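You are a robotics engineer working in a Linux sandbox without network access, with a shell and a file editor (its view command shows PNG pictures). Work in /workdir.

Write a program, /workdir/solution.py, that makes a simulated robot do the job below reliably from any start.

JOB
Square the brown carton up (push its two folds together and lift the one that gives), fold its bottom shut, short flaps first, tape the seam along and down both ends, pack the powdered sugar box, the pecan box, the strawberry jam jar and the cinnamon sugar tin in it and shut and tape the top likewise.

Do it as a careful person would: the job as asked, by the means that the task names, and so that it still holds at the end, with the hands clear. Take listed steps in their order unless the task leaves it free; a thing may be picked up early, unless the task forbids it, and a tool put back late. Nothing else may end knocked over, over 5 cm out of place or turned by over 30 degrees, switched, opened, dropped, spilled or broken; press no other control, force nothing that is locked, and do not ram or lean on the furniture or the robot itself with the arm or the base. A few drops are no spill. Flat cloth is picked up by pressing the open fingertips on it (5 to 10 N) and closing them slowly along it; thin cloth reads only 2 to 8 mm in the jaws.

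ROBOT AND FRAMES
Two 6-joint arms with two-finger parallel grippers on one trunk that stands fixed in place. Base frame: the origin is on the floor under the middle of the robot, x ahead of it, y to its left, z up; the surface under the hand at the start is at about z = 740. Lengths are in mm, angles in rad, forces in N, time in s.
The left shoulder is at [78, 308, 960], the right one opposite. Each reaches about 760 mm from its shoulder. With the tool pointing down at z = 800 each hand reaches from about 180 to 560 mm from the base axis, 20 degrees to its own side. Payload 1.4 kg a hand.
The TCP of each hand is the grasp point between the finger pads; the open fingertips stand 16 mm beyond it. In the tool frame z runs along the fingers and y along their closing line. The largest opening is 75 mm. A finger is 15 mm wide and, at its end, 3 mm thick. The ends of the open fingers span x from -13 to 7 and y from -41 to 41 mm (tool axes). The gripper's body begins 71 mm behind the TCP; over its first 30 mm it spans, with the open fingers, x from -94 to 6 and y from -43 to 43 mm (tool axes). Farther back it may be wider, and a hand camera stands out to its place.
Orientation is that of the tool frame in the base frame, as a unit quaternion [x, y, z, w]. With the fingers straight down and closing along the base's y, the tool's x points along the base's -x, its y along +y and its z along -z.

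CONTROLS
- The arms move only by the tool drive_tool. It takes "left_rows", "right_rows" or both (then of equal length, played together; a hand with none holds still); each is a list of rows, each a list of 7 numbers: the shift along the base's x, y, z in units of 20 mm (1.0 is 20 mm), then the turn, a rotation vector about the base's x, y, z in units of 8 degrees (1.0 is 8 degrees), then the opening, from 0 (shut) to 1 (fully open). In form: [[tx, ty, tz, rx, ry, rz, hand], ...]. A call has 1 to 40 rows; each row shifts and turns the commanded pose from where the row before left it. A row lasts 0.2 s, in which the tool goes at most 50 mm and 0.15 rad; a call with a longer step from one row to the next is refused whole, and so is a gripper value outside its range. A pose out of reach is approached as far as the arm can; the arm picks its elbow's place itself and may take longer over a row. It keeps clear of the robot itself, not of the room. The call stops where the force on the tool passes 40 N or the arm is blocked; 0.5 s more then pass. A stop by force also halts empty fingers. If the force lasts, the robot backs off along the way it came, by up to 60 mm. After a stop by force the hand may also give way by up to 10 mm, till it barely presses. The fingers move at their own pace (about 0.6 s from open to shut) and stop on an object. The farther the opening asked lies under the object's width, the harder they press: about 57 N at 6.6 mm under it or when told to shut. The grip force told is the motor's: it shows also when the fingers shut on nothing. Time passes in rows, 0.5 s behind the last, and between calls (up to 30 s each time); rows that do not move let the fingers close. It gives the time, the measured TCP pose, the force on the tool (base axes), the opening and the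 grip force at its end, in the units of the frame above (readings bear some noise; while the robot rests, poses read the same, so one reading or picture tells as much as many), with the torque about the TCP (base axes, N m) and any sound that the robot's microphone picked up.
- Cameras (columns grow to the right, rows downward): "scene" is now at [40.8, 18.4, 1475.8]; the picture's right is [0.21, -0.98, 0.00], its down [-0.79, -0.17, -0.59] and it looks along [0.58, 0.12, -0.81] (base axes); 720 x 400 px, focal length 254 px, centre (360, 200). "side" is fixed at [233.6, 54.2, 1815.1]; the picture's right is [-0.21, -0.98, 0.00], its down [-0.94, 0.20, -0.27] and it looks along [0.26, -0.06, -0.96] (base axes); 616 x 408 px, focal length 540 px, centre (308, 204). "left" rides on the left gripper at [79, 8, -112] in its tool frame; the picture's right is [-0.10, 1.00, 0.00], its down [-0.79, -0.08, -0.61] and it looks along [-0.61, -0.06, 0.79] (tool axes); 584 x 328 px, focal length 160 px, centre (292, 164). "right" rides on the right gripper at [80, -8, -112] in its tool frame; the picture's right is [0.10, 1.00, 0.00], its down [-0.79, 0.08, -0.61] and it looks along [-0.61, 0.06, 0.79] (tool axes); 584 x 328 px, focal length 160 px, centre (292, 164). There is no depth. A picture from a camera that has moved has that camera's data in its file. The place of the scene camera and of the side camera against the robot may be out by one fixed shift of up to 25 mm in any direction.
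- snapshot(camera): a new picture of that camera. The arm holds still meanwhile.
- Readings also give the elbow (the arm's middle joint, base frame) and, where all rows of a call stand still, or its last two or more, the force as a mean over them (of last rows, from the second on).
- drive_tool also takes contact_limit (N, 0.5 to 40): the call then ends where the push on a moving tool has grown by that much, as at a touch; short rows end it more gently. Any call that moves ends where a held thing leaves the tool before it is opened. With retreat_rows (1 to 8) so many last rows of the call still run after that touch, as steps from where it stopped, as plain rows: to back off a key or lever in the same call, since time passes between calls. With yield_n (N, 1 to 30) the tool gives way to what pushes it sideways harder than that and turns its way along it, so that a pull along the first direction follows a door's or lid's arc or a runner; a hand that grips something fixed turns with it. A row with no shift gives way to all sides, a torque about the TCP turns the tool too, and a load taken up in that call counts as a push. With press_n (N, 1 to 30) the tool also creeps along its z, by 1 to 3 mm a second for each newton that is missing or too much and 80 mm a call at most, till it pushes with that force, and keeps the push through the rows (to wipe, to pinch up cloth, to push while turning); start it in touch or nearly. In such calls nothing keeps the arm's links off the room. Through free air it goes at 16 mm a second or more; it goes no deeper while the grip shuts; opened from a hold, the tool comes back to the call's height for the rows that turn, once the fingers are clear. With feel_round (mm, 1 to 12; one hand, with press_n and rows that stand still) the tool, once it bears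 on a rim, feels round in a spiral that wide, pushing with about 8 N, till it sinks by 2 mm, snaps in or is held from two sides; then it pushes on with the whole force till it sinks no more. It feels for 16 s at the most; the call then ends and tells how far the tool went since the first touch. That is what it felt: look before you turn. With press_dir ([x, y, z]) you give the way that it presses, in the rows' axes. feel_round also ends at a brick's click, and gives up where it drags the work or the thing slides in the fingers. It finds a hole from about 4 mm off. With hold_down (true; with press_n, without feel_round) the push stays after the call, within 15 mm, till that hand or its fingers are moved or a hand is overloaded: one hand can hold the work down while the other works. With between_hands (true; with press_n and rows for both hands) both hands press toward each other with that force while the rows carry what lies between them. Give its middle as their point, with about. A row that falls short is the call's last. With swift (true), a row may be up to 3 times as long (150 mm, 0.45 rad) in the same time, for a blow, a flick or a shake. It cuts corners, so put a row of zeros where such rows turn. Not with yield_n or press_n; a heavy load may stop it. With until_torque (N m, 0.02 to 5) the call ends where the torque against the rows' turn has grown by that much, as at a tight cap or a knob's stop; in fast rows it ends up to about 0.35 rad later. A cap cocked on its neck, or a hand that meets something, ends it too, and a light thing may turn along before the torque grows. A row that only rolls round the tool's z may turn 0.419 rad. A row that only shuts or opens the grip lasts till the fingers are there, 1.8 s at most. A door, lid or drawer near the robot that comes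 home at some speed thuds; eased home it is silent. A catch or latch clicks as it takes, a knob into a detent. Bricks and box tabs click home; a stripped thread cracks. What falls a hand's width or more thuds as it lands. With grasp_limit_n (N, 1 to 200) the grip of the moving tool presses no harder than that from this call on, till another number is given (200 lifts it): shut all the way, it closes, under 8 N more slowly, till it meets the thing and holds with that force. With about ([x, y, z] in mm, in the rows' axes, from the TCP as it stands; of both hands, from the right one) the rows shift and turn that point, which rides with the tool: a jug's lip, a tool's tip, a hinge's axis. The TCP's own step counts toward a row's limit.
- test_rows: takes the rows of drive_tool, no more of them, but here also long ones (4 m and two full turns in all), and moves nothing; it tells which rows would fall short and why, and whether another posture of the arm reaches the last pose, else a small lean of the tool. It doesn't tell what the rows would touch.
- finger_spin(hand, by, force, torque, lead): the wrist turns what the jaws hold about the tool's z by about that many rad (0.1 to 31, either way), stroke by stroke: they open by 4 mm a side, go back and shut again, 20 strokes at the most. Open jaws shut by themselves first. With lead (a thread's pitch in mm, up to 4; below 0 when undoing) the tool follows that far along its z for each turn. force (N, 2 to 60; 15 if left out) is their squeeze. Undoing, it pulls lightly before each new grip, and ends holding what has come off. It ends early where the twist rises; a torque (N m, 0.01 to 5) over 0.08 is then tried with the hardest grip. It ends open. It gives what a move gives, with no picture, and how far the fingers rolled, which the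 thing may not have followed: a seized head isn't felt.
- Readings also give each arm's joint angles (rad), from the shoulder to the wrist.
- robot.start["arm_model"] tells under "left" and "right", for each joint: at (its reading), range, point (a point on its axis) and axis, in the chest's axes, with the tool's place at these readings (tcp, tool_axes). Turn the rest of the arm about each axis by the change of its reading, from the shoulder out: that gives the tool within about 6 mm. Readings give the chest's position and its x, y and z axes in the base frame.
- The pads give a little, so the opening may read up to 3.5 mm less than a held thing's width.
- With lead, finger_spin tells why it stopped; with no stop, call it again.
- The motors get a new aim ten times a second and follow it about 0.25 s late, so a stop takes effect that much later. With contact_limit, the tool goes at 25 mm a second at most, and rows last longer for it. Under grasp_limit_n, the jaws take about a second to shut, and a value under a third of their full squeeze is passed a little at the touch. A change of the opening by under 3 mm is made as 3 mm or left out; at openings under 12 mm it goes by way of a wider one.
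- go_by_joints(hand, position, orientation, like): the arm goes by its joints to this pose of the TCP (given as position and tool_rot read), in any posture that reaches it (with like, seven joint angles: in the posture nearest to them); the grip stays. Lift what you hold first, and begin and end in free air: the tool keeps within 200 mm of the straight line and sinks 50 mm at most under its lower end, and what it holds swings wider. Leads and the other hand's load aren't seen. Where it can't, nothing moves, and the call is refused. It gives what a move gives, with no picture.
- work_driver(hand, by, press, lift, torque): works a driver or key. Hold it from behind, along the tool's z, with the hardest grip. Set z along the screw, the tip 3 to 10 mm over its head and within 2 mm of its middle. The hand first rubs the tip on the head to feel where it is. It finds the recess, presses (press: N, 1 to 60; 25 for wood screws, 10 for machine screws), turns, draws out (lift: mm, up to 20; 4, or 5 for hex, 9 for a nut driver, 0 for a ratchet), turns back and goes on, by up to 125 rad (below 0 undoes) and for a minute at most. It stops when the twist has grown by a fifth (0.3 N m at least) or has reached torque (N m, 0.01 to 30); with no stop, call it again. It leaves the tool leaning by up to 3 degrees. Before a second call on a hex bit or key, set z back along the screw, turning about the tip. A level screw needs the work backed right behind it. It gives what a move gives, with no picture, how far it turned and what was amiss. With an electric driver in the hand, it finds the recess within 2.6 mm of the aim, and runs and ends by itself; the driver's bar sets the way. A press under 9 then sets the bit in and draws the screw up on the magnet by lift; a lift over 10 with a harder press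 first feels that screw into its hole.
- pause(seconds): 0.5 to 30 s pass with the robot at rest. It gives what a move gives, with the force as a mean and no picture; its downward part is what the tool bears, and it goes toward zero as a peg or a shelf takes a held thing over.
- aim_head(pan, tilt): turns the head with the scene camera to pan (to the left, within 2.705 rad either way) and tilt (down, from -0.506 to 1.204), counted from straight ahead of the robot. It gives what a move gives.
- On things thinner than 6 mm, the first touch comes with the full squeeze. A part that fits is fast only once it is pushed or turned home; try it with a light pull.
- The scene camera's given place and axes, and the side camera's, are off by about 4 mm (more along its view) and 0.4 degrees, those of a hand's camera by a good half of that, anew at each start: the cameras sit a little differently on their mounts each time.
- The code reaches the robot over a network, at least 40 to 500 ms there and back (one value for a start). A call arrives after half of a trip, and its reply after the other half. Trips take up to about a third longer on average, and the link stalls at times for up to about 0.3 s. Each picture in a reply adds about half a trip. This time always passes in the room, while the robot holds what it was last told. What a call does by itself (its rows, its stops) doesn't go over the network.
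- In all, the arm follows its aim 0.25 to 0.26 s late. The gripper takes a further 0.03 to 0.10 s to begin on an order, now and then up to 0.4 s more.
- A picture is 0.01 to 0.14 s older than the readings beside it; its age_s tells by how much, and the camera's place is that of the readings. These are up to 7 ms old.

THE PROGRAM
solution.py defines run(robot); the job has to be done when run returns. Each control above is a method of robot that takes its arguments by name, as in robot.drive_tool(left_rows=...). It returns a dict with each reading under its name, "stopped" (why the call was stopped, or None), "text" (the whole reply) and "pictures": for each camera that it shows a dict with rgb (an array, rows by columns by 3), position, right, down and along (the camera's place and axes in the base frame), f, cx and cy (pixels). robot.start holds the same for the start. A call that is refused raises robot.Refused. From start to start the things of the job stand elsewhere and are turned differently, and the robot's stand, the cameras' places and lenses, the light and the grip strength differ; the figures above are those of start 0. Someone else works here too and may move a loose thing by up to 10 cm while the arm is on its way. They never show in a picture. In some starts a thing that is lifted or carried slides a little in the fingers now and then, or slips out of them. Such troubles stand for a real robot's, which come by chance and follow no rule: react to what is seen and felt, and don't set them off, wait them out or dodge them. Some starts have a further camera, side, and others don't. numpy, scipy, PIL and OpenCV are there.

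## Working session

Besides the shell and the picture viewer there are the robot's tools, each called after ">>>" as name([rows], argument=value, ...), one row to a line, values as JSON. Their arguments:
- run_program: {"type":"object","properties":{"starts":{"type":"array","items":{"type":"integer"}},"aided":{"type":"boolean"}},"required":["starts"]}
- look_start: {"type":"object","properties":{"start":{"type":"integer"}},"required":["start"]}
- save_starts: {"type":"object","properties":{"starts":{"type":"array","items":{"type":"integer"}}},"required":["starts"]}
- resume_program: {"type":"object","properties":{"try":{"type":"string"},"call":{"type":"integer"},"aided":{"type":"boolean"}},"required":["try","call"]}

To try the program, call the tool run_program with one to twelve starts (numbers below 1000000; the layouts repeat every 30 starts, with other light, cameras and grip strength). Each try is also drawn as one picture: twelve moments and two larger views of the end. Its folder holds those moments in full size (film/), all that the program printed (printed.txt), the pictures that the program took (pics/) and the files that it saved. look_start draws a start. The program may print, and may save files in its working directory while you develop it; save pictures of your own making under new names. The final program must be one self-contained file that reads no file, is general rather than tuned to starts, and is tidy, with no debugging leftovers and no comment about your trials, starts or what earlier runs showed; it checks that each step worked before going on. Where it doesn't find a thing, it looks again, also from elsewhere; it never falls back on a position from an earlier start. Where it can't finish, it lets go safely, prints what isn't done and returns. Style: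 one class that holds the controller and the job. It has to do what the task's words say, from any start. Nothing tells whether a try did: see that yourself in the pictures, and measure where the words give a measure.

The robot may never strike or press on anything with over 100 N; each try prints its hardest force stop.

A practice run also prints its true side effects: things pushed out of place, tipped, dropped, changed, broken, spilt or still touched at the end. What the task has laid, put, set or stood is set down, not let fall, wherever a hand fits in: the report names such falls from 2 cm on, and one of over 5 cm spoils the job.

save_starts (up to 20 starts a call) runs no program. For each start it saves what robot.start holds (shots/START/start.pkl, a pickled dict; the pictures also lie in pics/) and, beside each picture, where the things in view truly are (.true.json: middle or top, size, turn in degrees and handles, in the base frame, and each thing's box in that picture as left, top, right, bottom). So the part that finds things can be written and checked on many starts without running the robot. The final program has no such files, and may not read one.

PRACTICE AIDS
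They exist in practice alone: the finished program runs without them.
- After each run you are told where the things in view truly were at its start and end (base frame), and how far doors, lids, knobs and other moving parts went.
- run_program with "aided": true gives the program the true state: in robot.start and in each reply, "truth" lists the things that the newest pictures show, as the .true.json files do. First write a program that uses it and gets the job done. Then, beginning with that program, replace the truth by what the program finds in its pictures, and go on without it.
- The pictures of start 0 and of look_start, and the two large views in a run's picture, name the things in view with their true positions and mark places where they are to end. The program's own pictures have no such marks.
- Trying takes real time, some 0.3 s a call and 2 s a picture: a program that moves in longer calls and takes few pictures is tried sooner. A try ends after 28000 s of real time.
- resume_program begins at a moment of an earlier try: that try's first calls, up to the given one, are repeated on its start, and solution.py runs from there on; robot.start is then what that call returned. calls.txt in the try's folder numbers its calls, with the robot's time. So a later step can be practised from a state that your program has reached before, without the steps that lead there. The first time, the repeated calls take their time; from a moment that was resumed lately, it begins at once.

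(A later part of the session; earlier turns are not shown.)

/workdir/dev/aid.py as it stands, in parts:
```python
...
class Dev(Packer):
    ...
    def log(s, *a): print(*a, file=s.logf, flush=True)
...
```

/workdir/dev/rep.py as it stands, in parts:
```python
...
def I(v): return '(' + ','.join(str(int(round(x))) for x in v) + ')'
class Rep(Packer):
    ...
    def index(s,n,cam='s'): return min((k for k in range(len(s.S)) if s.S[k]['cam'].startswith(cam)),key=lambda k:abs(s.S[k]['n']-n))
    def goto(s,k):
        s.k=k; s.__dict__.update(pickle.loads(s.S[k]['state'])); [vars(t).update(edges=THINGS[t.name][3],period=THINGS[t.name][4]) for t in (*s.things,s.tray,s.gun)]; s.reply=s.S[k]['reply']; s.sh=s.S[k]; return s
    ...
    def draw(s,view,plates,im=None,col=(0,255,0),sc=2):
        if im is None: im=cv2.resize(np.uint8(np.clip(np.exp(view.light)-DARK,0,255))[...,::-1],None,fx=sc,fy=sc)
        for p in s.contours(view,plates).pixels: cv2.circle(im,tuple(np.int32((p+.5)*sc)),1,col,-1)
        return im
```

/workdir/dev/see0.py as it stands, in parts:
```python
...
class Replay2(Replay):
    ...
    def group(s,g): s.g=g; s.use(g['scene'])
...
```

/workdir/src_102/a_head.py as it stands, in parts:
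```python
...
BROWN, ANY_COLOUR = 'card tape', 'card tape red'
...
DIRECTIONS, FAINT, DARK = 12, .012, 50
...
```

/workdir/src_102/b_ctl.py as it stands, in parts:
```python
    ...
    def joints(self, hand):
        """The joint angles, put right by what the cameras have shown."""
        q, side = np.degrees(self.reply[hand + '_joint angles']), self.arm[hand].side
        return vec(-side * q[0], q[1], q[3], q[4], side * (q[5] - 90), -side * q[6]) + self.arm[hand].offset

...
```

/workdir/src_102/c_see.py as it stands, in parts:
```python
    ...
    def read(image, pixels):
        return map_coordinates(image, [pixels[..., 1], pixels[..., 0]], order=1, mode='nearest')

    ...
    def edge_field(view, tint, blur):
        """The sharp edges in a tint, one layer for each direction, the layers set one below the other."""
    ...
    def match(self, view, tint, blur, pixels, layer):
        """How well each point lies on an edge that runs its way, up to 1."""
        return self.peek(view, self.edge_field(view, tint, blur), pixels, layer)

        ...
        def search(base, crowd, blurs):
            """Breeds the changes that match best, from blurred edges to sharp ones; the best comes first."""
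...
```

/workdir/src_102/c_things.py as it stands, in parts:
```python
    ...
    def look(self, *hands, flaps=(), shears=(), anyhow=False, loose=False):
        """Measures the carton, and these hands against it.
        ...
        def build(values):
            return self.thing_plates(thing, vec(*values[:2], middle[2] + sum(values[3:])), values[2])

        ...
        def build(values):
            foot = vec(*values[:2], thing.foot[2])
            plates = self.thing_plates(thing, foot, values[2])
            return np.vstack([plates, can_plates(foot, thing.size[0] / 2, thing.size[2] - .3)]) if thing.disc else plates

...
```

```bash
cd /workdir; for r in 092_start33 093_start38 093_start44 093_start47 095_start37 095_start43 096_start64 097_start49 097_start68; do echo "=== $r"; grep -B1 -A3 "TROUBLE.*\(lost what\|left the tool\)" runs/$r/log.txt | cut -c1-140 | sed 's/| c.*//' | head -14; done
```

```text
=== 092_start33
#286 travel:bring_gun l(-620,239,253) e(-2,0,3) F(0,0,-1) w0 r(152,15,3) e(7,15,17) F(0,-2,-2) w0 R(422,-54,-71) 
!! TROUBLE stopped in row 17 (right hand): the held thing left the tool; the commanded pose is now the measured one
#287 let_go:withdraw r(158,-47,234) e(0,-1,0) F(0,0,0) w0 
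  #289 look s62 err(5,0,0,-1) 
== tape the bottom 3 (call 289)
=== 093_start38
#555 take_gun:19 l(-660,201,260) e(-3,2,10) F(1,2,-6) w0 r(426,-147,-42) e(14,16,-16) F(-7,-4,-3) w0 R(484,23,-148) 
!! TROUBLE stopped in row 7 (right hand): the held thing left the tool; the commanded pose is now the measured one
#556 let_go:withdraw r(421,-176,235) e(3,1,10) F(0,0,-1) w0 
  #558 look s61 err(8,9,1,-1) n=84/90 f=92/90
== tape the bottom 8 (call 558)
=== 093_start44
#569 take_gun:19 l(-631,252,262) e(-3,-2,13) F(1,2,-7) w0 r(291,-193,-67) e(15,14,-41) F(-9,-6,0) w0 R(360,-20,-151) 
!! TROUBLE stopped in row 6 (right hand): the held thing left the tool; the commanded pose is now the measured one
#570 let_go:withdraw r(286,-222,203) e(1,0,3) F(0,0,0) w0 
  #572 look s54 err(6,-2,0,-1) n=78/90 f=91/90
=== 093_start47
#535 take_gun:19 l(-619,259,261) e(-5,-2,11) F(1,2,-6) w0 r(407,-194,-57) e(16,14,-31) F(-8,-4,-2) w0 R(470,-23,-149) 
!! TROUBLE stopped in row 6 (right hand): the held thing left the tool; the commanded pose is now the measured one
#536 let_go:withdraw r(399,-222,211) e(0,1,1) F(0,0,0) w0 
  #538 look s59 err(1,1,0,-1) n=84/90 f=91/90
== tape the bottom 8 (call 538)
--
#659 travel:relay l(-205,57,73) e(2,-1,2) F(-1,0,1) w0 r(127,-205,248) e(0,-2,-2) F(-1,0,1) w61 pecan(-212,67,16) h0,32 
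!! TROUBLE stopped in row 1 (left hand): the held thing left the tool; the commanded pose is now the measured one
#660 let_go:withdraw l(-227,69,159) e(-1,-1,0) F(0,0,0) w0 pecan(-212,67,16) h0,32 
  #662 look s62 err(0,0,0,-1) l=120/-1 r=-2/0 n=1/0 f=0/0
== pack the things 3 (call 662)
=== 095_start37
#343 travel:set_gun l(-170,2,156) e(-2,1,0) F(4,0,-3) w0 r(302,-110,108) e(-43,77,135) F(15,-10,1) w0 
!! TROUBLE stopped in row 24 (right hand): the held thing left the tool; the commanded pose is now the measured one
#344 let_go:withdraw r(284,-170,380) e(3,0,1) F(0,0,0) w0 
#345 let_go:withdraw l(-258,3,215) e(0,0,2) F(0,0,0) w0 
== find the carton again 0 (call 347)
--
#450 pick:17 l(-662,178,250) e(1,-1,0) F(0,0,0) w70 r(-233,62,88) e(0,5,7) F(0,0,-1) w0 pecan(-234,60,16) h0,32 
!! TROUBLE the right hand has lost what it held
#451 let_go:withdraw r(-254,48,199) e(-1,2,5) F(0,0,0) w0 pecan(-234,60,16) h0,32 
== find the carton again 1 (call 452)
  #453 look s65 err(2,-1,-1,-1) n=1/1 f=2/0
=== 095_start43
#550 pick:17 l(-643,227,249) e(-1,-2,-1) F(0,-1,1) w72 r(-206,51,102) e(1,3,9) F(0,0,-3) w0 jar(-204,61,22) h0,44 
!! TROUBLE the right hand has lost what it held
#551 let_go:withdraw r(-245,124,162) e(-31,93,-31) F(0,0,3) w0 jar(-204,61,22) h0,44 
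== find the carton again 0 (call 552)
  #553 look s62 err(5,4,1,-1) n=0/1 f=2/0
=== 096_start64
#28 set_gun:5 l(-683,36,249) e(1,-1,-1) F(0,0,1) w75 r(450,-157,81) e(-6,22,50) F(-1,-5,1) w0 R(477,52,28) 
!! TROUBLE stopped in row 5 (right hand): the held thing left the tool; the commanded pose is now the measured one
#29 let_go:withdraw r(444,-232,165) e(-1,-2,0) F(0,1,0) w0 
== find the carton again 0 (call 30)
  #31 look s65 err(6,3,-1,0) 
--
#928 take_gun:21 l(-634,228,256) e(-2,1,6) F(1,1,-4) w0 r(436,-239,-22) e(12,12,34) F(0,0,-7) w0   >>stopped in row 4 (right hand): the held
!! TROUBLE stopped in row 4 (right hand): the held thing left the tool; the commanded pose is now the measured one
#929 let_go:withdraw r(413,-306,173) e(0,3,2) F(0,-1,0) w0 
== find the carton again 2 (call 930)
  #931 look s58 err(3,-3,-1,-1) n=84/90 f=90/90
=== 097_start49
#27 take_gun:21 l(-457,-424,249) e(2,-3,-1) F(0,0,0) w75 r(448,140,77) e(-3,16,24) F(1,2,-8) w0 R(367,326,27) 
!! TROUBLE stopped in row 4 (right hand): the held thing left the tool; the commanded pose is now the measured one
#28 let_go:withdraw r(486,79,161) e(-1,0,0) F(0,0,1) w0 
== find the carton again 0 (call 29)
  #30 look s65 err(3,7,0,0) 
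=== 097_start68
#636 travel:relay l(-178,173,168) e(39,132,85) F(20,-10,-20) w24 r(124,-205,253) e(-1,0,3) F(0,0,-1) w59 jar(-262,166,29) h-6,70 
!! TROUBLE the left hand has lost what it held
#638 let_go:withdraw l(-254,11,186) e(1,1,2) F(0,0,0) w0 jar(-262,166,29) h-6,70 
== find the carton again 1 (call 639)
  #640 look s64 err(7,12,0,0) n=0/0 f=2/0
```

```bash
cd /workdir; sed -n '/def square_up/,$p' src/d_open.py; sed -n '/== stand the carton up 0/,/TROUB/p' runs/100_start63/log.txt | cut -c1-190 | head -20
```

```text
    def square_up(self):
        """Slides the flat carton to where both hands can work on it, and opens it to a square tube."""
        for _ in range(6):
            path = self.carton.shear < 12 and self.better_place()
            if not path:
                break
            self.slide_flat(path)
        self.push_folds(*((19, 0), (22, 0), (24, -4), (24, 4))[self.attempt % 4])
        self.park(*HANDS)
        self.carton.shear = 88
        self.look(shears=(FLAT, 20, 35, 50, 65, 78), anyhow=True)

    def pinch_flap(self):
        self.go(rows=4, left=way(grip=0), squeeze=200)
        if not .8 < self.width('left') < 7:
            raise Trouble('the left fingers have missed the flap')

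    def best_push(self):
        """How well the left hand can take the tube after a push away from the robot, and that push."""
        def rating():
            far_end = np.array([self.at(x, y, 5) for x in (-104, 0, 104) for y in (0, 60, 127)])
            return min(12, self.gaps(far_end, self.room(carton=False)[1:]).min(), self.choose_pinch()[0])

        best = (-1e9, 0)
        for by in (0, 35, 60, 90, 120):
            if best[0] < 12 - by / 20:
                best = max(best, (self.as_if(self.along(0, by, 0), 0, rating) - by / 20, by))
        return best

    def push_tube(self):
        """Pushes the lying tube away from the robot, if the left arm has no room to take it there."""
        by = self.best_push()[1]
        if by:
            x, z = 70 * cos(self.carton.shear), 140 * sin(self.carton.shear) - 8
            stops = (-150, z + 55), (-150, z), (by - 132, z), (by - 148, z), (by - 148, z + 55)
            options = ((None, [way(self.at(x, *stop), self.tool(-90, tilt, camera), TIP, 0) for stop in stops])
                       for tilt, camera in product((0, 8, -8, 16), (0, 180)))
            old, ways = self.carton, self.choose('right', options, self.room(carton=False)[1:], enough=12)[2]
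            self.line_up(right=ways[0])
            self.go(7, right=[self.carried(w, old) for w in ways[1:]])
            self.carton = changed(self.carton, foot=self.at(0, by, 0))
            self.park('right')
            self.look()

    def raise_tube(self):
        """Takes the lying carton by its upper near flap and stands it on the work spot, near end up."""
        self.find_things(self.picture('scene'), 40)
        self.choose_spot()
        self.push_tube()
        hinge, pinch = HINGE_UPRIGHT if self.sealed else HINGE_INVERTED, self.choose_pinch()[1]
        self.line_up(left=self.raising(0, *pinch, 85, 60, 0))
        self.go(8, left=self.raising(0, *pinch, 0, 60, 0))
        self.pinch_flap()
        self.arm['left'].bias = self.arm['left'].bias - UP * max(0, self.miss('left')[2])
        self.go(12, left=[self.raising(u, *pinch) for u in np.linspace(0, 1, 7)])
        self.go(5, left=self.raising(1, *pinch, lift=5))
        self.carton = changed(self.carton, foot=self.spot.foot, yaw=self.spot.yaw, shear=85, hinge=hinge)
        self.look(loose=True, shears=(55, 70), anyhow=True)
        if not self.carton.hinge:
            raise Trouble('the carton does not stand')

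    def stands_ready(self):
        """Whether the carton stands square near the work spot, or the work on its flaps has begun."""
        carton = self.carton
        begun = self.sealed or carton.hinge and max(carton.flaps.values()) > 30
        return begun or carton.hinge and carton.shear > 78 and not self.astray(70, 18)

    def stand_up(self):
        """Sets the carton square on the work spot, holding it by its far flap."""
        if self.carton.hinge:
            self.line_up(left=self.on_far_flap(85))
            self.go(8, left=self.on_far_flap(0))
            self.pinch_flap()
        else:
            self.raise_tube()
        if self.astray(10, 4):
            held = self.aim('left')
            goal = self.as_if(self.spot.foot - self.carton.foot, self.spot.yaw - self.carton.yaw,
                              self.carried, held, self.carton)
            self.go(5, left=[moved(held, UP * 22), moved(goal, UP * 22), goal])
            self.carton = changed(self.carton, foot=self.spot.foot, yaw=self.spot.yaw)
            self.look(loose=True)
        for _ in range(2):
            if self.carton.shear < 85:
                self.pull_square()
                self.look(loose=True)
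        self.go(rows=4, left=way(grip=50))
        self.step('left', self.along(-50, 0, 60))
        self.park('left')
        self.look(anyhow=True)

    def pull_square(self):
        """While the left hand holds the far flap, the right one draws the near right corner past square."""
        top, x = self.carton.hinge + FLAP, 100 - 45 * cos(self.carton.shear)
        out = 126 + 70 * cos(self.carton.shear)
        stops = [(x - 28, -38, top + 30), (x - 28, -38, top - 22), (out, -42, top - 22), (out - 57, -40, top - 22),
                 (out - 62, -38, top + 30)]
        options = ((None, [way(self.at(*stop), self.tool(heading, tilt, camera), TIP, 0) for stop in stops])
                   for tilt, heading, camera in product((15, 25, 35), (60, 90), (-60, -90, -120)))
        above, *ways = self.choose('right', options, self.hand_blocks('left'), enough=12)[2]
        self.travel('right', above)
        self.go(6, right=ways)
        self.park('right')
== stand the carton up 0 (call 89)
  #94 look s65 r71 r(10,-151,187)d(2,0,0) err(6,8,-1,-1) 
#96 push_tube:10 r(7,-90,185) e(2,-2,-1) F(0,0,2) w0 | c 490,-99,73 yaw -84 th 80 
  #98 look s66 err(8,10,0,1) 
  #104 look s62 l50 l(-66,-145,180)d(0,0,0) err(9,9,0,1) 
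#105 raise_tube:7 l(6,-114,148) e(0,-1,2) F(1,1,-1) w60 | c 515,-137,56 yaw -90 th 48 
#106 pinch_flap:1 l(6,-113,147) e(-1,0,1) F(2,2,-1) w0 | c 515,-126,64 yaw -90 th 59 
!! TROUBLE the left fingers have missed the flap
```

```bash
cd /workdir; sed -n '/    def measure/,$p' src/c_see.py; cat dev/v3.py; python3 dev/v3.py '100_63#104l'
```

```text
    def measure(self, views, build, start, spread, tint, least=.5):
        """Fits a shape to several pictures, and learns from them how far off the cameras and hands are.

        A Kalman filter's state holds the shape's values, the scene camera's error, each arm's joint
        offsets and each hand's passing error. Where a fit is poor, that arm's offsets are doubted anew.
        The more a fit would move a camera, the better it has to be.
        """
        def fit_within(doubt):
            prior = link @ doubt @ link.T + np.eye(n + 6) * 1e-6
            fit = self.fit(view, lambda v: shifted(build(v[:n]), view.pivot, -v[n:]), link @ state, prior, tint)
            needed = least + .004 * max(0, np.linalg.norm(fit.values[n:-3]) - 12)
            return changed(fit, prior=prior, whole=doubt, good=fit.share > needed and fit.points > 14)

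        n, hands = len(start), [view.name for view in views if view.name in HANDS]
        state, fits = np.concatenate([start, np.zeros(30)]), {}
        doubt = block_diag(np.diag(np.square(spread)), self.doubt * bool(hands), np.diag(np.tile(HAND_DOUBT, 2) ** 2))
        for view in views:
            link, anew = self.link(view, n), np.zeros(n + 30)
            anew[n + 6:n + 18] = np.square(JOINT_DOUBT * 2) * np.repeat([view.name == hand for hand in HANDS], 6)
            fit = fit_within(doubt + np.diag(anew) / 200)
            if fit.share < .56 and anew.any():
                other = fit_within(doubt + np.diag(anew))
                fit = other if other.share > fit.share + .1 and other.points > 30 else fit
            fits[view.name], view.share = fit, fit.share * fit.good
            if fit.good:
                rot = turned(fit.values[-3:])
                view.place = view.pivot + rot @ (view.place - view.pivot) + fit.values[n:-3]
                view.axes = rot @ view.axes
                gain = fit.whole @ link.T @ np.linalg.inv(fit.prior)
                state = state + gain @ (fit.values - link @ state)
                doubt = fit.whole - gain @ (fit.prior - fit.doubt) @ gain.T
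        if hands:
            self.doubt = doubt[n:n + 18, n:n + 18]
            self.scene_error = self.scene_error + state[n:n + 6]
            for k, arm in enumerate(self.arm.values()):
                offset = state[n + 6 + 6 * k:n + 12 + 6 * k]
                arm.offset, arm.q = arm.offset + offset, arm.q + offset
                arm.bias = arm.bias + state[n + 18 + 6 * k:n + 21 + 6 * k]
        return state[:n], fits
exec(open('/workdir/dev/rep.py').read())
ims=[]
for a in sys.argv[1:]:
    run,n=a.split('#'); h={'r':'right','l':'left'}[n[-1]]; P=Rep(run); k=P.index(int(n[:-1]),h[0])
    while P.S[k]['cam']!='scene': k-=1
    P.goto(k); P.carton.shear=P.carton.shear if P.carton.shear>8 else 2; v0=P.picture(h); c=P.carton; im=P.draw(v0,P.carton_plates(c,P.carton_values(c)),col=(255,0,0),sc=1.2); w=P.where(h)
    P.look(h); c=P.carton; P.draw(P.views[h],P.carton_plates(c,P.carton_values(c)),im,(0,255,0),1.2); ims.append(im); print(a,I(P.where(h)-w),I(P.err()))
if len(ims)%2: ims.append(ims[-1]*0)
cv2.imwrite('view/a.png',np.vstack([np.hstack(ims[k:k+2]) for k in range(0,len(ims),2)]))
100_63#104l (0,0,0) (9,9,0,1)
```

View /workdir/view/a.png

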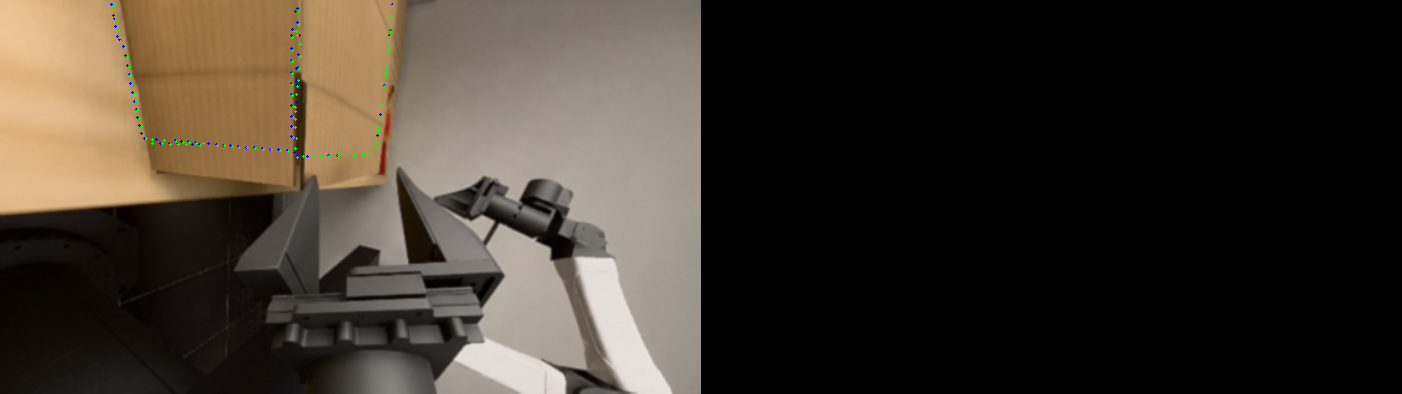

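```bash
cd /workdir; sed -n '/    def fit(/,/    def scan/p' src/c_see.py; cat > dev/k4.py <<'E'
exec(open('/workdir/dev/rep.py').read())
class Q(Rep):
    def fit(s,view,build,start,prior,tint):
        f=super().fit(view,build,start,prior,tint)
        if view.name!='scene': print(view.name,'share %.2f pts %d score %.1f'%(f.share,f.points,f.score),'move',(f.values[-6:]).round(1),'sd',np.sqrt(np.diag(prior)[-6:]).round(1))
        return f
for a in sys.argv[1:]:
    run,n=a.split('#'); h={'r':'right','l':'left'}[n[-1]]; P=Q(run); k=P.index(int(n[:-1]),h[0])
    while P.S[k]['cam']!='scene': k-=1
    P.goto(k); print(P.arm[h].offset.round(1), P.joints(h).round()); P.look(h)
E
python3 dev/k4.py '100_63#104l'; grep "look s.. l\|scene (" runs/100_start63/log.txt | cut -c1-130 | head -14
```

```text
    def fit(self, view, build, start, doubt, tint):
        """Moves the parameters of a shape, within their covariance, till its edges lie on the picture's.

        Tells the parameters and their new covariance, how many points should show, the share of
        these that do, and a score to compare fits by.
        """
        root, count, random = np.linalg.cholesky(doubt), len(start), np.random.default_rng(0)

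        def linear(change):
            marks = self.contours(view, build(start + root @ change))
            nudged = [self.project(view, np.einsum('nk,nkd->nd', marks.mix,
                                                   build(start + root @ (change + step))[marks.index, :3]))
                      for step in np.eye(count) / 20]
            return marks, (np.array(nudged) - marks.pixels) * 20

        def search(base, crowd, blurs):
            """Breeds the changes that match best, from blurred edges to sharp ones; the best comes first."""
            for blur in blurs:
                mixes = random.integers(50, size=(3, 500))
                pixels = marks.pixels + np.tensordot(crowd - base, slopes, 1)
                worth = self.match(view, tint, blur, pixels, marks.layer).sum(1) * .4 - (crowd ** 2).sum(1) / 2
                best = crowd[np.argsort(-worth)[:50]]
                crowd = np.vstack([best, best[mixes[0]] + .45 * (best[mixes[1]] - best[mixes[2]])])
            return crowd

        change = np.zeros(count)
        marks, slopes = linear(change)
        if len(marks.index) < 8:
            return Record(values=start, doubt=doubt, points=0, share=0., score=0.)
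        _, sway, modes = np.linalg.svd((slopes * marks.normal).sum(2).T / math.sqrt(len(marks.index)), full_matrices=False)
        modes = modes[:max(1, (sway > .4).sum())]
        crowd = random.normal(size=(1200, len(modes))) * random.uniform(.4, 1.5, (1200, 1)) @ modes
        if sway[0] > 6 and view.name in HANDS:
            crowd = search(change, np.vstack([crowd, -crowd]), (8, 8, 4, 4))
            change = crowd[0]
            marks, slopes = linear(change)
        change = search(change, crowd, (4, 4, 2, 2, 2, 1, 1) if sway[0] > 3 else (2, 2, 1, 1, 1))[0]
        for reach in (2.5, 1.7, 1.2):
            marks, slopes = linear(change)
            across, offsets = (slopes * marks.normal).sum(2).T, np.arange(-6, 6.1, .5)
            probes = marks.pixels[:, None] + offsets[:, None] * marks.normal[:, None]
            probes[..., 1] += marks.layer[:, None] * len(view.free)
            profile = self.read(self.edge_field(view, tint, 0), probes)
            base = change
            for _ in range(3):
                miss = offsets - (across @ (change - base))[:, None]
                pull = profile * np.exp(-(miss / reach) ** 2 / 2)
                support = pull.sum(1)
                weight = (.8 if view.name == 'scene' else .25) * support / (support + 1)
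                knowledge = across.T @ (across * weight[:, None]) + np.eye(count)
                error = (pull * miss).sum(1) / (support + 1e-9)
                change = change + np.linalg.solve(knowledge, 1.4 * across.T @ (weight * error) - change)
        found = (profile * np.exp(-(miss / 2) ** 2 / 2)).max(1)
        return Record(values=start + root @ change, doubt=root @ np.linalg.inv(knowledge) @ root.T, points=len(found),
                      share=found.sum() / max(1, len(found)), score=(found - .45).sum() - change @ change / 2)

    def scan(self, view, build, tint, middle, reach, heading, period):
[-1.  0. -0.  1. -0.  5.] [-54.  12. 146. -45.  -5.  92.]
left share 0.35 pts 88 score -10.7 move [ 0. -1. -3.  1.  0.  0.] sd [4. 4. 4. 1. 1. 1.]
left share 0.50 pts 88 score -1.9 move [22.  9. -0.  4. -3.  3.] sd [ 9.  9. 13.  3.  3.  3.]
  #16 look s67 l38 l(50,-24,130)d(0,0,0) err(8,13,0,0) 
  #19 look s69 l53 l(50,-30,127)d(3,-12,-7) err(8,13,0,0) 
  #22 look s66 l38 l(47,-17,138)d(0,0,0) err(9,13,0,0) 
  #25 look s69 l49 l(47,-20,128)d(0,0,0) err(8,13,0,0) 
   scene (8,-2,-20) offsets [-1.0, 0.2, 0.3, 0.9, -0.8, 4.7] [0.3, -0.0, -0.4, -1.0, -2.4, -1.9]
  #68 look s63 l59 r66 l(-116,-2,54)d(6,0,2) r(261,3,64)d(-2,1,-1) err(7,12,-1,0) 
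  #76 look s62 l56 r69 l(-121,0,23)d(0,1,0) r(263,4,30)d(1,1,-1) err(7,11,-1,0) 
  #104 look s62 l50 l(-66,-145,180)d(0,0,0) err(9,9,0,1) 
  #118 look s63 l59 r68 l(-120,2,55)d(-1,1,1) r(196,-1,180)d(4,-1,1) err(6,12,-1,1) 
  #125 look s63 l61 r66 l(-120,0,21)d(0,1,0) r(193,0,145)d(0,-1,0) err(6,12,0,1) 
  #145 look s68 l68 l(-86,-124,177)d(-2,20,-5) err(2,11,0,0) 
  #151 look s70 l65 l(-86,-146,175)d(2,1,-2) err(2,12,0,0) 
  #200 look s67 l65 r57 l(-143,73,237)d(1,0,4) r(1,-36,263)d(1,-2,0) err(9,5,0,-1) l=75/83
  #232 look s59 l54 r64 l(-119,10,131)d(8,12,-7) r(125,2,140)d(0,1,-1) err(9,2,-1,0) l=74/84
```

```bash
cd /workdir; python3 - <<'E'
import glob,re,collections
tot=collections.Counter(); bad=collections.Counter(); ex=[]
for f in sorted(glob.glob('runs/09[6-9]*/log.txt')+glob.glob('runs/10*/log.txt')):
    L=open(f).read().split('\n')
    for i,l in enumerate(L):
        m=re.match(r'\s+#(\d+) look s\d+ ((?:[lr]\d+ )+)',l)
        if m:
            nxt=next((x.split()[1] for x in L[i+1:i+5] if x.startswith('#')),'?')
            for h in m.group(2).split():
                k=(nxt.split(':')[0],h[0]); tot[k]+=1
                if re.search(h[0]+r'\([-\d,]+\)d\(0,0,0\)',l) and int(h[1:])<58: bad[k]+=1; ex.append((f.split('/')[1][:11],m.group(1),k,h))
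for k in tot:
    if bad[k]: print(k,bad[k],tot[k])
print(sum(bad.values()),sum(tot.values()))
E
```

```text
('?', 'l') 4 34
('slide_flat', 'l') 2 32
('push_tube', 'r') 1 16
('stand_up', 'l') 1 20
('fold_short', 'r') 3 104
('take_ends', 'l') 1 72
('stow', 'r') 3 52
('raise_tube', 'l') 1 10
('let_go', 'l') 1 25
17 1122
```

```bash
cd /workdir; cat > dev/k5.py <<'E'
exec(open('/workdir/dev/rep.py').read())
import re
class Q(Rep):
    def fit(s,view,build,start,prior,tint):
        f=super().fit(view,build,start,prior,tint)
        if view.name!='scene': s.o.append('%.2f/%d/%.0f[%.0f]'%(f.share,f.points,f.score,np.linalg.norm(f.values[-6:-3])))
        return f
for f in sorted(glob.glob('runs/09[5-9]*/log.txt')+glob.glob('runs/10*/log.txt')):
    run=f.split('/')[1].replace('start',''); P=None
    for l in open(f):
        m=re.match(r'\s+#(\d+) look s\d+ ((?:[lr]\d+ )+)',l)
        if m:
            for hh in m.group(2).split():
                if int(hh[1:])<56 and re.search(hh[0]+r'\([-\d,]+\)d\(0,0,0\)',l):
                    P=P or Q(run); h={'r':'right','l':'left'}[hh[0]]; k=P.index(int(m.group(1)),h[0])
                    while P.S[k]['cam']!='scene': k-=1
                    P.goto(k); P.o=[]
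                    try: P.look(h)
                    except Trouble as e: P.o.append(str(e))
                    print(f'{run}#{m.group(1)}{hh[0]}',P.sh['step'][:14],*P.o,flush=True)
E
timeout 550 python3 dev/k5.py
```

```text
095_77#507r pack the thing 0.48/68/1[2] 0.48/67/1[3]
096_39#16l measure the ha 0.48/80/-3[11] 0.50/77/-1[20]
096_39#62l square the car 0.49/149/4[21] 0.58/131/14[26]
096_39#76l square the car 0.45/122/-2[24] 0.49/115/4[27]
096_39#164r stand the cart 0.40/55/-7[10] 0.44/57/-2[12]
096_39#698r pack the thing 0.49/64/1[6] 0.49/64/2[6]
096_42#147r fold the short 0.53/110/7[4] 0.53/109/8[5]
096_42#153r fold the short 0.48/156/2[3] 0.55/153/8[5]
097_31#128l fold the short 0.34/87/-11[5] 0.44/96/-3[18]
097_35#135r fold the short 0.50/152/6[2] 0.50/152/6[3]
097_52#528r pack the thing 0.48/59/-1[7] 0.50/58/2[9]
097_68#614r pack the thing 0.45/66/-1[2] 0.50/66/3[2]
100_63#16l measure the ha 0.38/95/-7[7] 0.42/91/-4[10]
100_63#22l measure the ha 0.38/101/-11[11] 0.40/99/-7[14]
100_63#25l measure the ha 0.49/72/1[6] 0.52/81/3[10]
100_63#104l stand the cart 0.35/88/-11[3] 0.50/88/-2[23]
100_76#174l fold the long  0.32/105/-19[8] 0.15/38/-15[27]
100_76#204l stand the cart 0.27/95/-19[4] 0.30/86/-15[8]
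```

```bash
cd /workdir; cat > dev/k6.py <<'E'
exec(open('/workdir/dev/rep.py').read())
class Q(Rep):
    def fit(s,view,build,start,prior,tint):
        f=super().fit(view,build,start,prior,tint)
        if view.name!='scene': s.im=s.draw(view,build(f.values),s.im,(255,0,0) if s.im is None else (0,255,0),1.1)
        return f
ims=[]
for a in sys.argv[1:]:
    run,n=a.split('#'); h={'r':'right','l':'left'}[n[-1]]; P=Q(run); k=P.index(int(n[:-1]),h[0]); P.im=None
    while P.S[k]['cam']!='scene': k-=1
    P.goto(k); P.look(h); ims.append(P.im)
while len(ims)%3: ims.append(ims[-1]*0)
cv2.imwrite('view/a.png',np.vstack([np.hstack(ims[k:k+3]) for k in range(0,len(ims),3)]))
E
python3 dev/k6.py 096_39#62l 096_39#76l 097_31#128l 100_63#104l 096_39#16l 100_63#22l
```

```text
(no output)
```

View /workdir/view/a.png

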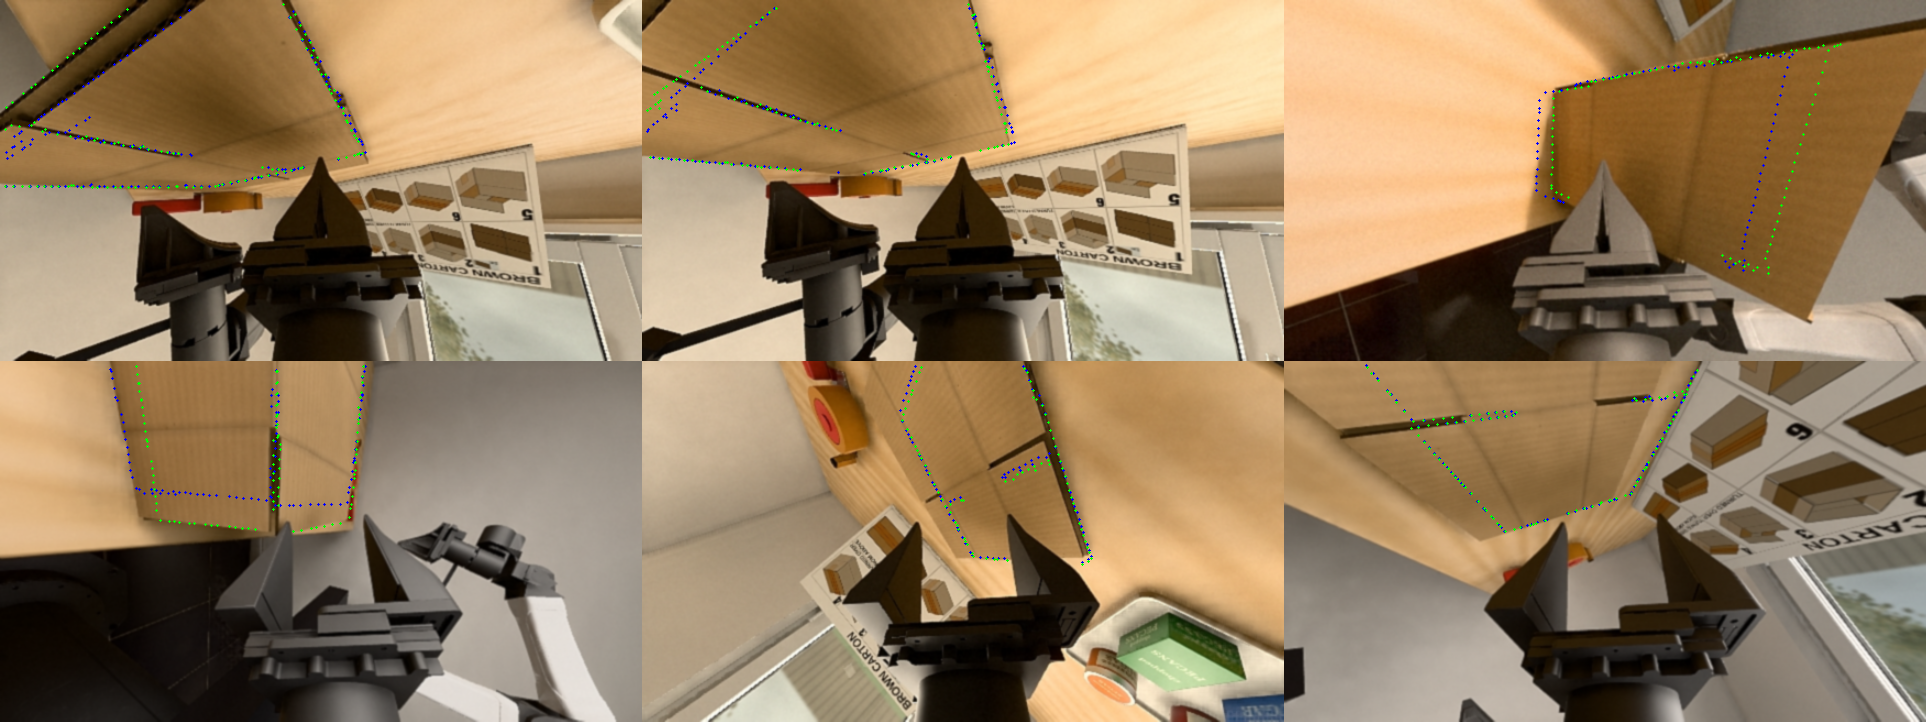

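```bash
cd /workdir; python3 dev/v3.py 100_63#16l 100_63#19l 100_63#22l 100_63#25l
```

```text
100_63#16l (0,0,0) (8,13,0,0)
100_63#19l (-11,-4,-7) (8,13,0,0)
100_63#22l (0,0,0) (9,13,0,0)
100_63#25l (0,0,0) (8,13,0,0)
```

View /workdir/view/a.png

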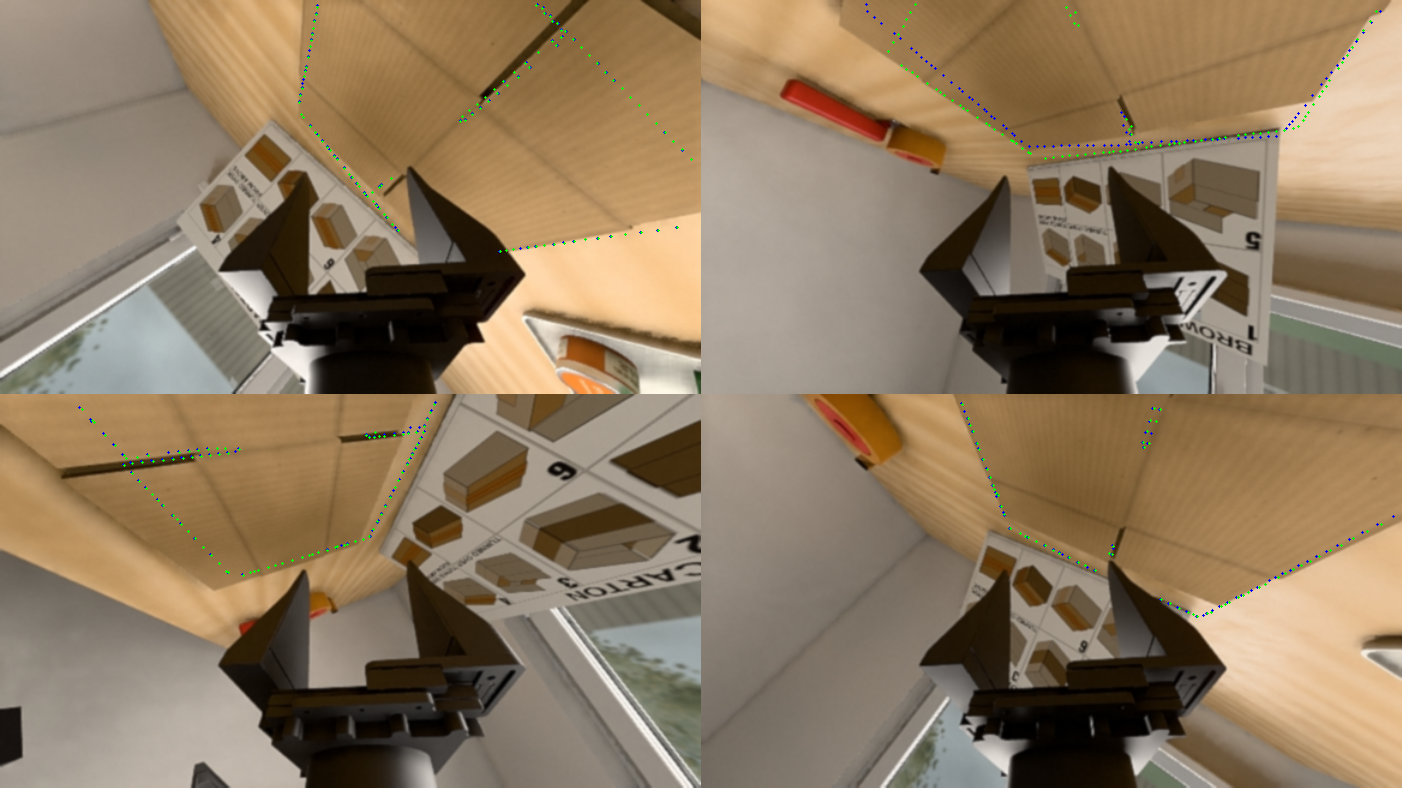

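```bash
cd /workdir; sed -n '1,/    def fit(/p' src/c_see.py; sed -n '/    def link/,/    def measure/p' src/c_see.py
```

```text
    # ------------------------------------------------------------------ fitting shapes to pictures

    def picture(self, camera, cargo=True):
        """Takes a picture, with the camera's true pose and what the arms and their cargo hide."""
        shot = self.call('snapshot', camera=camera)['pictures'][camera]
        u, _, vt = np.linalg.svd(np.column_stack([shot['right'], shot['down'], shot['along']]))
        light = np.log(cv2.GaussianBlur(np.float32(shot['rgb']), (0, 0), .7) + DARK)
        view = Record(name=camera, place=vec(*shot['position']), axes=u @ vt, f=shot['f'], light=light,
                      centre=vec(shot['cx'], shot['cy']) - .5, fields={}, free=np.ones(light.shape[:2], np.float32),
                      arms=np.vstack([box_plates(*part) for hand in HANDS if hand != camera
                                      for part in self.arm_blocks(hand)]))
        if camera == 'scene':
            view.place, view.axes = view.place + self.scene_error[:3], turned(self.scene_error[3:]) @ view.axes
            view.pivot = view.place
            return view
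        (read, read_rot), (point, rot) = self.reading(camera), self.pose(camera)
        view.place, view.axes = point + rot @ read_rot.T @ (view.place - read), rot @ read_rot.T @ view.axes
        view.pivot, half = self.where(camera), self.width(camera) / 2
        finger = np.array([(7, -1, 18), (-13, 4, 18), (7, 4, 18), (7, 24, -62), (7, -1, -62), (-80, -1, -62)])
        finger = finger + (0, half, 0)
        body = [*product((6, -80), (-45, 45), (-64, -90)), (-11, -30, -150), (-11, 30, -150)]
        for corners in (finger, finger * (1, -1, 1), np.array(body), *self.arm[camera].outline * cargo):
            cv2.fillConvexPoly(view.free, cv2.convexHull(np.int32(self.project(view, point + corners @ rot.T))), 0)
        view.free = cv2.erode(view.free, np.ones((7, 7)))
        return view

    def arm_blocks(self, hand):
        places = self.forward(hand, self.joints(hand))[2]
        upper = block(places[1], frame(places[2] - places[1], vec(.01, 1, .02)), (-45, -45, 0), (45, 45, 300))
        return self.hand_blocks(hand, way(*self.pose(hand), grip=self.width(hand)), cargo=False) + [upper]

    @staticmethod
    def project(view, points):
        local = (points - view.place) @ view.axes
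        return local[..., :2] / np.maximum(local[..., 2:], 5) * view.f + view.centre

    @staticmethod
    def rays(view, pixels):
        return np.column_stack([(pixels - view.centre) / view.f, np.ones(len(pixels))]) @ view.axes.T

    @staticmethod
    def read(image, pixels):
        return map_coordinates(image, [pixels[..., 1], pixels[..., 0]], order=1, mode='nearest')

    @staticmethod
    def peek(view, image, pixels, layer=0):
        """The image's nearest pixels: rougher than `read`, and faster."""
        high, wide = view.free.shape
        columns, rows = (np.clip(pixels[..., k] + .5, 0, size - 1).astype(np.int32) for k, size in ((0, wide), (1, high)))
        return image.ravel()[(layer * high + rows) * wide + columns]

    def shows(self, view, points):
        """Which points are in the picture and not hidden by an arm."""
        pixels, depth = self.project(view, points), (points - view.place) @ view.axes[:, 2]
        return ((depth > 25) & (np.abs(pixels - view.centre) < view.centre - 3).all(1) & (self.peek(view, view.free, pixels) > 0)
                & (first_hit(view.arms, view.place, self.rays(view, pixels))[0] > depth))

    @staticmethod
    def edge_field(view, tint, blur):
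        """The sharp edges in a tint, one layer for each direction, the layers set one below the other."""
        if (tint, 0) not in view.fields:
            blends = np.float32([TINTS[name] for name in tint.split()])
            image, layers = cv2.transform(view.light, blends), []
            fine, broad = ([cv2.Sobel(soft, -1, *order) / 8 for order in ((1, 0), (0, 1))]
                           for soft in (image, cv2.GaussianBlur(image, (0, 0), 3)))
            y, x = np.mgrid[-4:5, -4:5]
            for a in np.arange(DIRECTIONS) * 180 / DIRECTIONS:
                line = np.exp(-((x * cos(a) + y * sin(a)) / .6) ** 2 - ((y * cos(a) - x * sin(a)) / 3.6) ** 2)
                slope = cv2.filter2D(cv2.addWeighted(fine[0], cos(a), fine[1], sin(a), 0), -1, line / line.sum())
                sharp = np.abs(slope) - np.abs(cv2.addWeighted(broad[0], cos(a), broad[1], sin(a), 0)) * 1.2
                layers.append(reduce(np.maximum, cv2.split(sharp), 0) ** 2)
            layers = np.array(layers)
            layers /= cv2.dilate(layers.max(0), np.ones((3, 3))) + FAINT ** 2
            if tint == BROWN:
                layers *= cv2.dilate(cv2.erode(np.clip(image[..., 1] * 14 - .8, 0, 1), np.ones((3, 3))), np.ones((7, 7)))
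            view.fields[tint, 0] = layers.reshape(-1, layers.shape[2])
        if (tint, blur) not in view.fields:
            soft = cv2.GaussianBlur(view.fields[tint, 0], (0, 0), blur).reshape(DIRECTIONS, *view.free.shape)
            soft = np.minimum(1, (soft - soft.mean(0)) * (.9 + 1.6 * blur))
            soft[:, [0, -1]] = soft[:, :, [0, -1]] = 0
            view.fields[tint, blur] = soft.reshape(-1, soft.shape[2])
        return view.fields[tint, blur]

    def contours(self, view, plates, hidden=True):
        """Points on the plates' rims that should show as edges, a few pixels apart."""
        nearest = max(40, np.linalg.norm(plates[:, 0] - view.place, axis=1).min())
        apart = min(3.5 if view.name == 'scene' else 7, np.abs(plates[:, 1:3]).max() * view.f / nearest / 4)
        spacing, marks = max(4, .8 * apart * nearest / view.f), []
        for k, plate in enumerate(plates):
            if plate[3, 0]:
                marks += [(k, 1, cos(a), sin(a), 0, -sin(a), cos(a)) for a in range(0, 360, 6)]
            for side, sign in () if plate[3, 0] else product((1, 2), (1, -1)):
                count = max(1, round(2 * np.linalg.norm(plate[side]) / spacing))
                marks += [(k, 1, u, sign, 0, 1, 0) if side == 1 else (k, 1, sign, u, 0, 0, 1)
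                          for u in (2 * np.arange(count) + 1) / count - 1]
        marks = np.array(marks)
        index, mix = marks[:, 0].astype(int), marks[:, 1:4]
        points, run = (np.einsum('nk,nkd->nd', part, plates[index, :3]) for part in (mix, marks[:, 4:]))
        pixels, depth = self.project(view, points), (points - view.place) @ view.axes[:, 2]
        tangent = self.project(view, points + run / np.linalg.norm(run, axis=1)[:, None]) - pixels
        stretch = np.linalg.norm(tangent, axis=1)
        normal = tangent[:, ::-1] * (1, -1) / (stretch[:, None] + 1e-9)
        aside = np.maximum(1.2, 2.5 * view.f / np.maximum(depth, 25))[:, None] * normal
        (far_a, hit_a), (far_b, hit_b) = (first_hit(plates, view.place, self.rays(view, pixels + sign * aside))
                                          for sign in (1, -1))
        facing = np.cross(plates[:, 1], plates[:, 2])
        facing /= np.linalg.norm(facing, axis=1)[:, None]
        rim = (far_a > 1e5) != (far_b > 1e5)
        jump = np.abs(((plates[hit_a, 0] - plates[hit_b, 0]) * facing[hit_a]).sum(1))
        crease = (np.abs((facing[hit_a] * facing[hit_b]).sum(1)) < .8) & (far_a + far_b > 2 * depth - 1)
        real = (np.maximum(far_a, far_b) > 1e5) | crease | ((jump > 6) & (np.abs(far_a - far_b) > 9 + .01 * depth))
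        real |= plates[index, 3, 1] > 0
        real &= first_hit(plates * vec(1, .99, .99, 1)[:, None], view.place, self.rays(view, pixels))[0] > depth - 3
        real &= (stretch * depth > .25 * view.f) & (self.shows(view, points) if hidden else True)
        kept = np.flatnonzero(real)[np.argsort(~rim[real], kind='stable')]
        kept = kept[np.unique(np.floor(pixels[kept] / apart) @ (1, 1e5), return_index=True)[1]]
        normal = (normal * np.where(far_a > far_b, 1, -1)[:, None])[kept]
        return Record(index=index[kept], mix=mix[kept], points=points[kept], pixels=pixels[kept], normal=normal,
                      rim=rim[kept], layer=np.int32(np.round(np.arctan2(*normal.T[::-1]) / np.pi * DIRECTIONS)) % DIRECTIONS)

    def match(self, view, tint, blur, pixels, layer):
        """How well each point lies on an edge that runs its way, up to 1."""
        return self.peek(view, self.edge_field(view, tint, blur), pixels, layer)

    def fit(self, view, build, start, doubt, tint):
    def link(self, view, count):
        """How so many values of a shape and a camera's pose follow from these values and all the errors."""
        link = np.eye(count + 6, count + 30)
        if view.name in HANDS:
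            own = 6 + 6 * HANDS.index(view.name)
            places, axes = self.forward(view.name, self.joints(view.name))[2:]
            link[count:, count:] = np.eye(6, 30, 12 + own)
            link[count:, count + own:count + own + 6] = np.hstack([np.radians(np.cross(axes, view.pivot - places)), axes]).T
        return link

    def measure(self, views, build, start, spread, tint, least=.5):
```

```bash
cd /workdir; cat > dev/k7.py <<'E'
exec(open('/workdir/dev/rep.py').read())
MASK=int(sys.argv[1]); WIDE=float(sys.argv[2])
class Q(Rep):
    def picture(s,cam,cargo=True):
        v=super().picture(cam,cargo)
        if cam!='scene' and MASK:
            s.edge_field(v,BROWN,0); brown=np.clip((v.light[...,0]-v.light[...,2])*.7*14-.8,0,1)
            pale=cv2.erode(np.float32(brown<.5),np.ones((5,5))); keep=1-cv2.dilate(pale,np.ones((13,13)))
            v.fields[BROWN,0]*=np.tile(keep,(DIRECTIONS,1))
        return v
    def fit(s,view,build,start,prior,tint):
        if view.name!='scene': prior=prior.copy(); prior[-6:,-6:]*=WIDE**2
        f=super().fit(view,build,start,prior,tint)
        if view.name!='scene': s.im=s.draw(view,build(f.values),s.im,(255,0,0) if s.im is None else (0,255,0),1.1); print('  %.2f/%d/%.0f'%(f.share,f.points,f.score),I(f.values[-6:]),end='')
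        return f
ims=[]
for a in sys.argv[3:]:
    run,n=a.split('#'); h={'r':'right','l':'left'}[n[-1]]; P=Q(run); k=P.index(int(n[:-1]),h[0]); P.im=None
    while P.S[k]['cam']!='scene': k-=1
    P.goto(k); print(a,end='')
    if n=='16l': O=pickle.dumps((P.arm['left'].offset,P.doubt,P.scene_error))
    elif 'O' in globals(): P.arm['left'].offset,P.doubt,P.scene_error=pickle.loads(O)
    P.look(h); ims.append(P.im); print()
while len(ims)%2: ims.append(ims[-1]*0)
cv2.imwrite('view/a.png',np.vstack([np.hstack(ims[k:k+2]) for k in range(0,len(ims),2)]))
E
for m in "0 1" "1 1" "0 2" "1 2"; do echo $m; python3 dev/k7.py $m 100_63#16l 100_63#19l 100_63#22l 100_63#25l; done
```

```text
0 1
100_63#16l  0.38/95/-7 (-3,-2,-6,2,-1,-3)  0.42/91/-4 (-6,-7,5,1,-4,-7)
100_63#19l  0.55/91/7 (-9,-3,-8,3,-1,-5)  0.53/92/6 (-11,-3,-8,3,-1,-5)
100_63#22l  0.65/101/12 (12,-4,-11,4,-3,-4)
100_63#25l  0.52/73/3 (-6,-4,-11,3,-2,-3)  0.51/71/2 (-8,-6,-11,3,-2,-3)
1 1
100_63#16l  0.36/95/-9 (1,3,-8,1,0,0)  0.42/92/-5 (-6,-7,5,1,-4,-7)
100_63#19l  0.54/89/6 (-10,-3,-8,3,-1,-5)  0.54/92/7 (-11,-3,-8,3,-1,-5)
100_63#22l  0.63/102/10 (12,-4,-11,4,-3,-4)
100_63#25l  0.50/76/1 (-7,-5,-11,3,-2,-3)  0.53/74/4 (-9,-7,-11,4,-2,-3)
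0 2
100_63#16l  0.54/84/6 (3,-9,-8,5,-5,-5)  0.58/84/10 (5,-9,-8,5,-5,-5)
100_63#19l  0.51/91/4 (-19,-11,-4,5,-1,-5)  0.51/94/5 (-17,-8,-5,4,-1,-6)
100_63#22l  0.65/100/17 (17,-6,-11,5,-2,-4)
100_63#25l  0.51/77/4 (-12,-9,-10,4,-3,-3)  0.64/72/12 (6,-8,-11,5,-5,-5)
1 2
100_63#16l  0.55/83/7 (3,-9,-8,5,-5,-5)  0.53/82/6 (3,-10,-8,5,-5,-5)
100_63#19l  0.52/95/5 (-18,-11,-4,4,-1,-5)  0.49/96/4 (-19,-9,-5,4,-1,-5)
100_63#22l  0.66/100/17 (17,-6,-11,5,-2,-4)
100_63#25l  0.51/77/4 (-11,-8,-10,4,-3,-3)  0.50/74/3 (-17,-12,-9,4,-3,-4)
```

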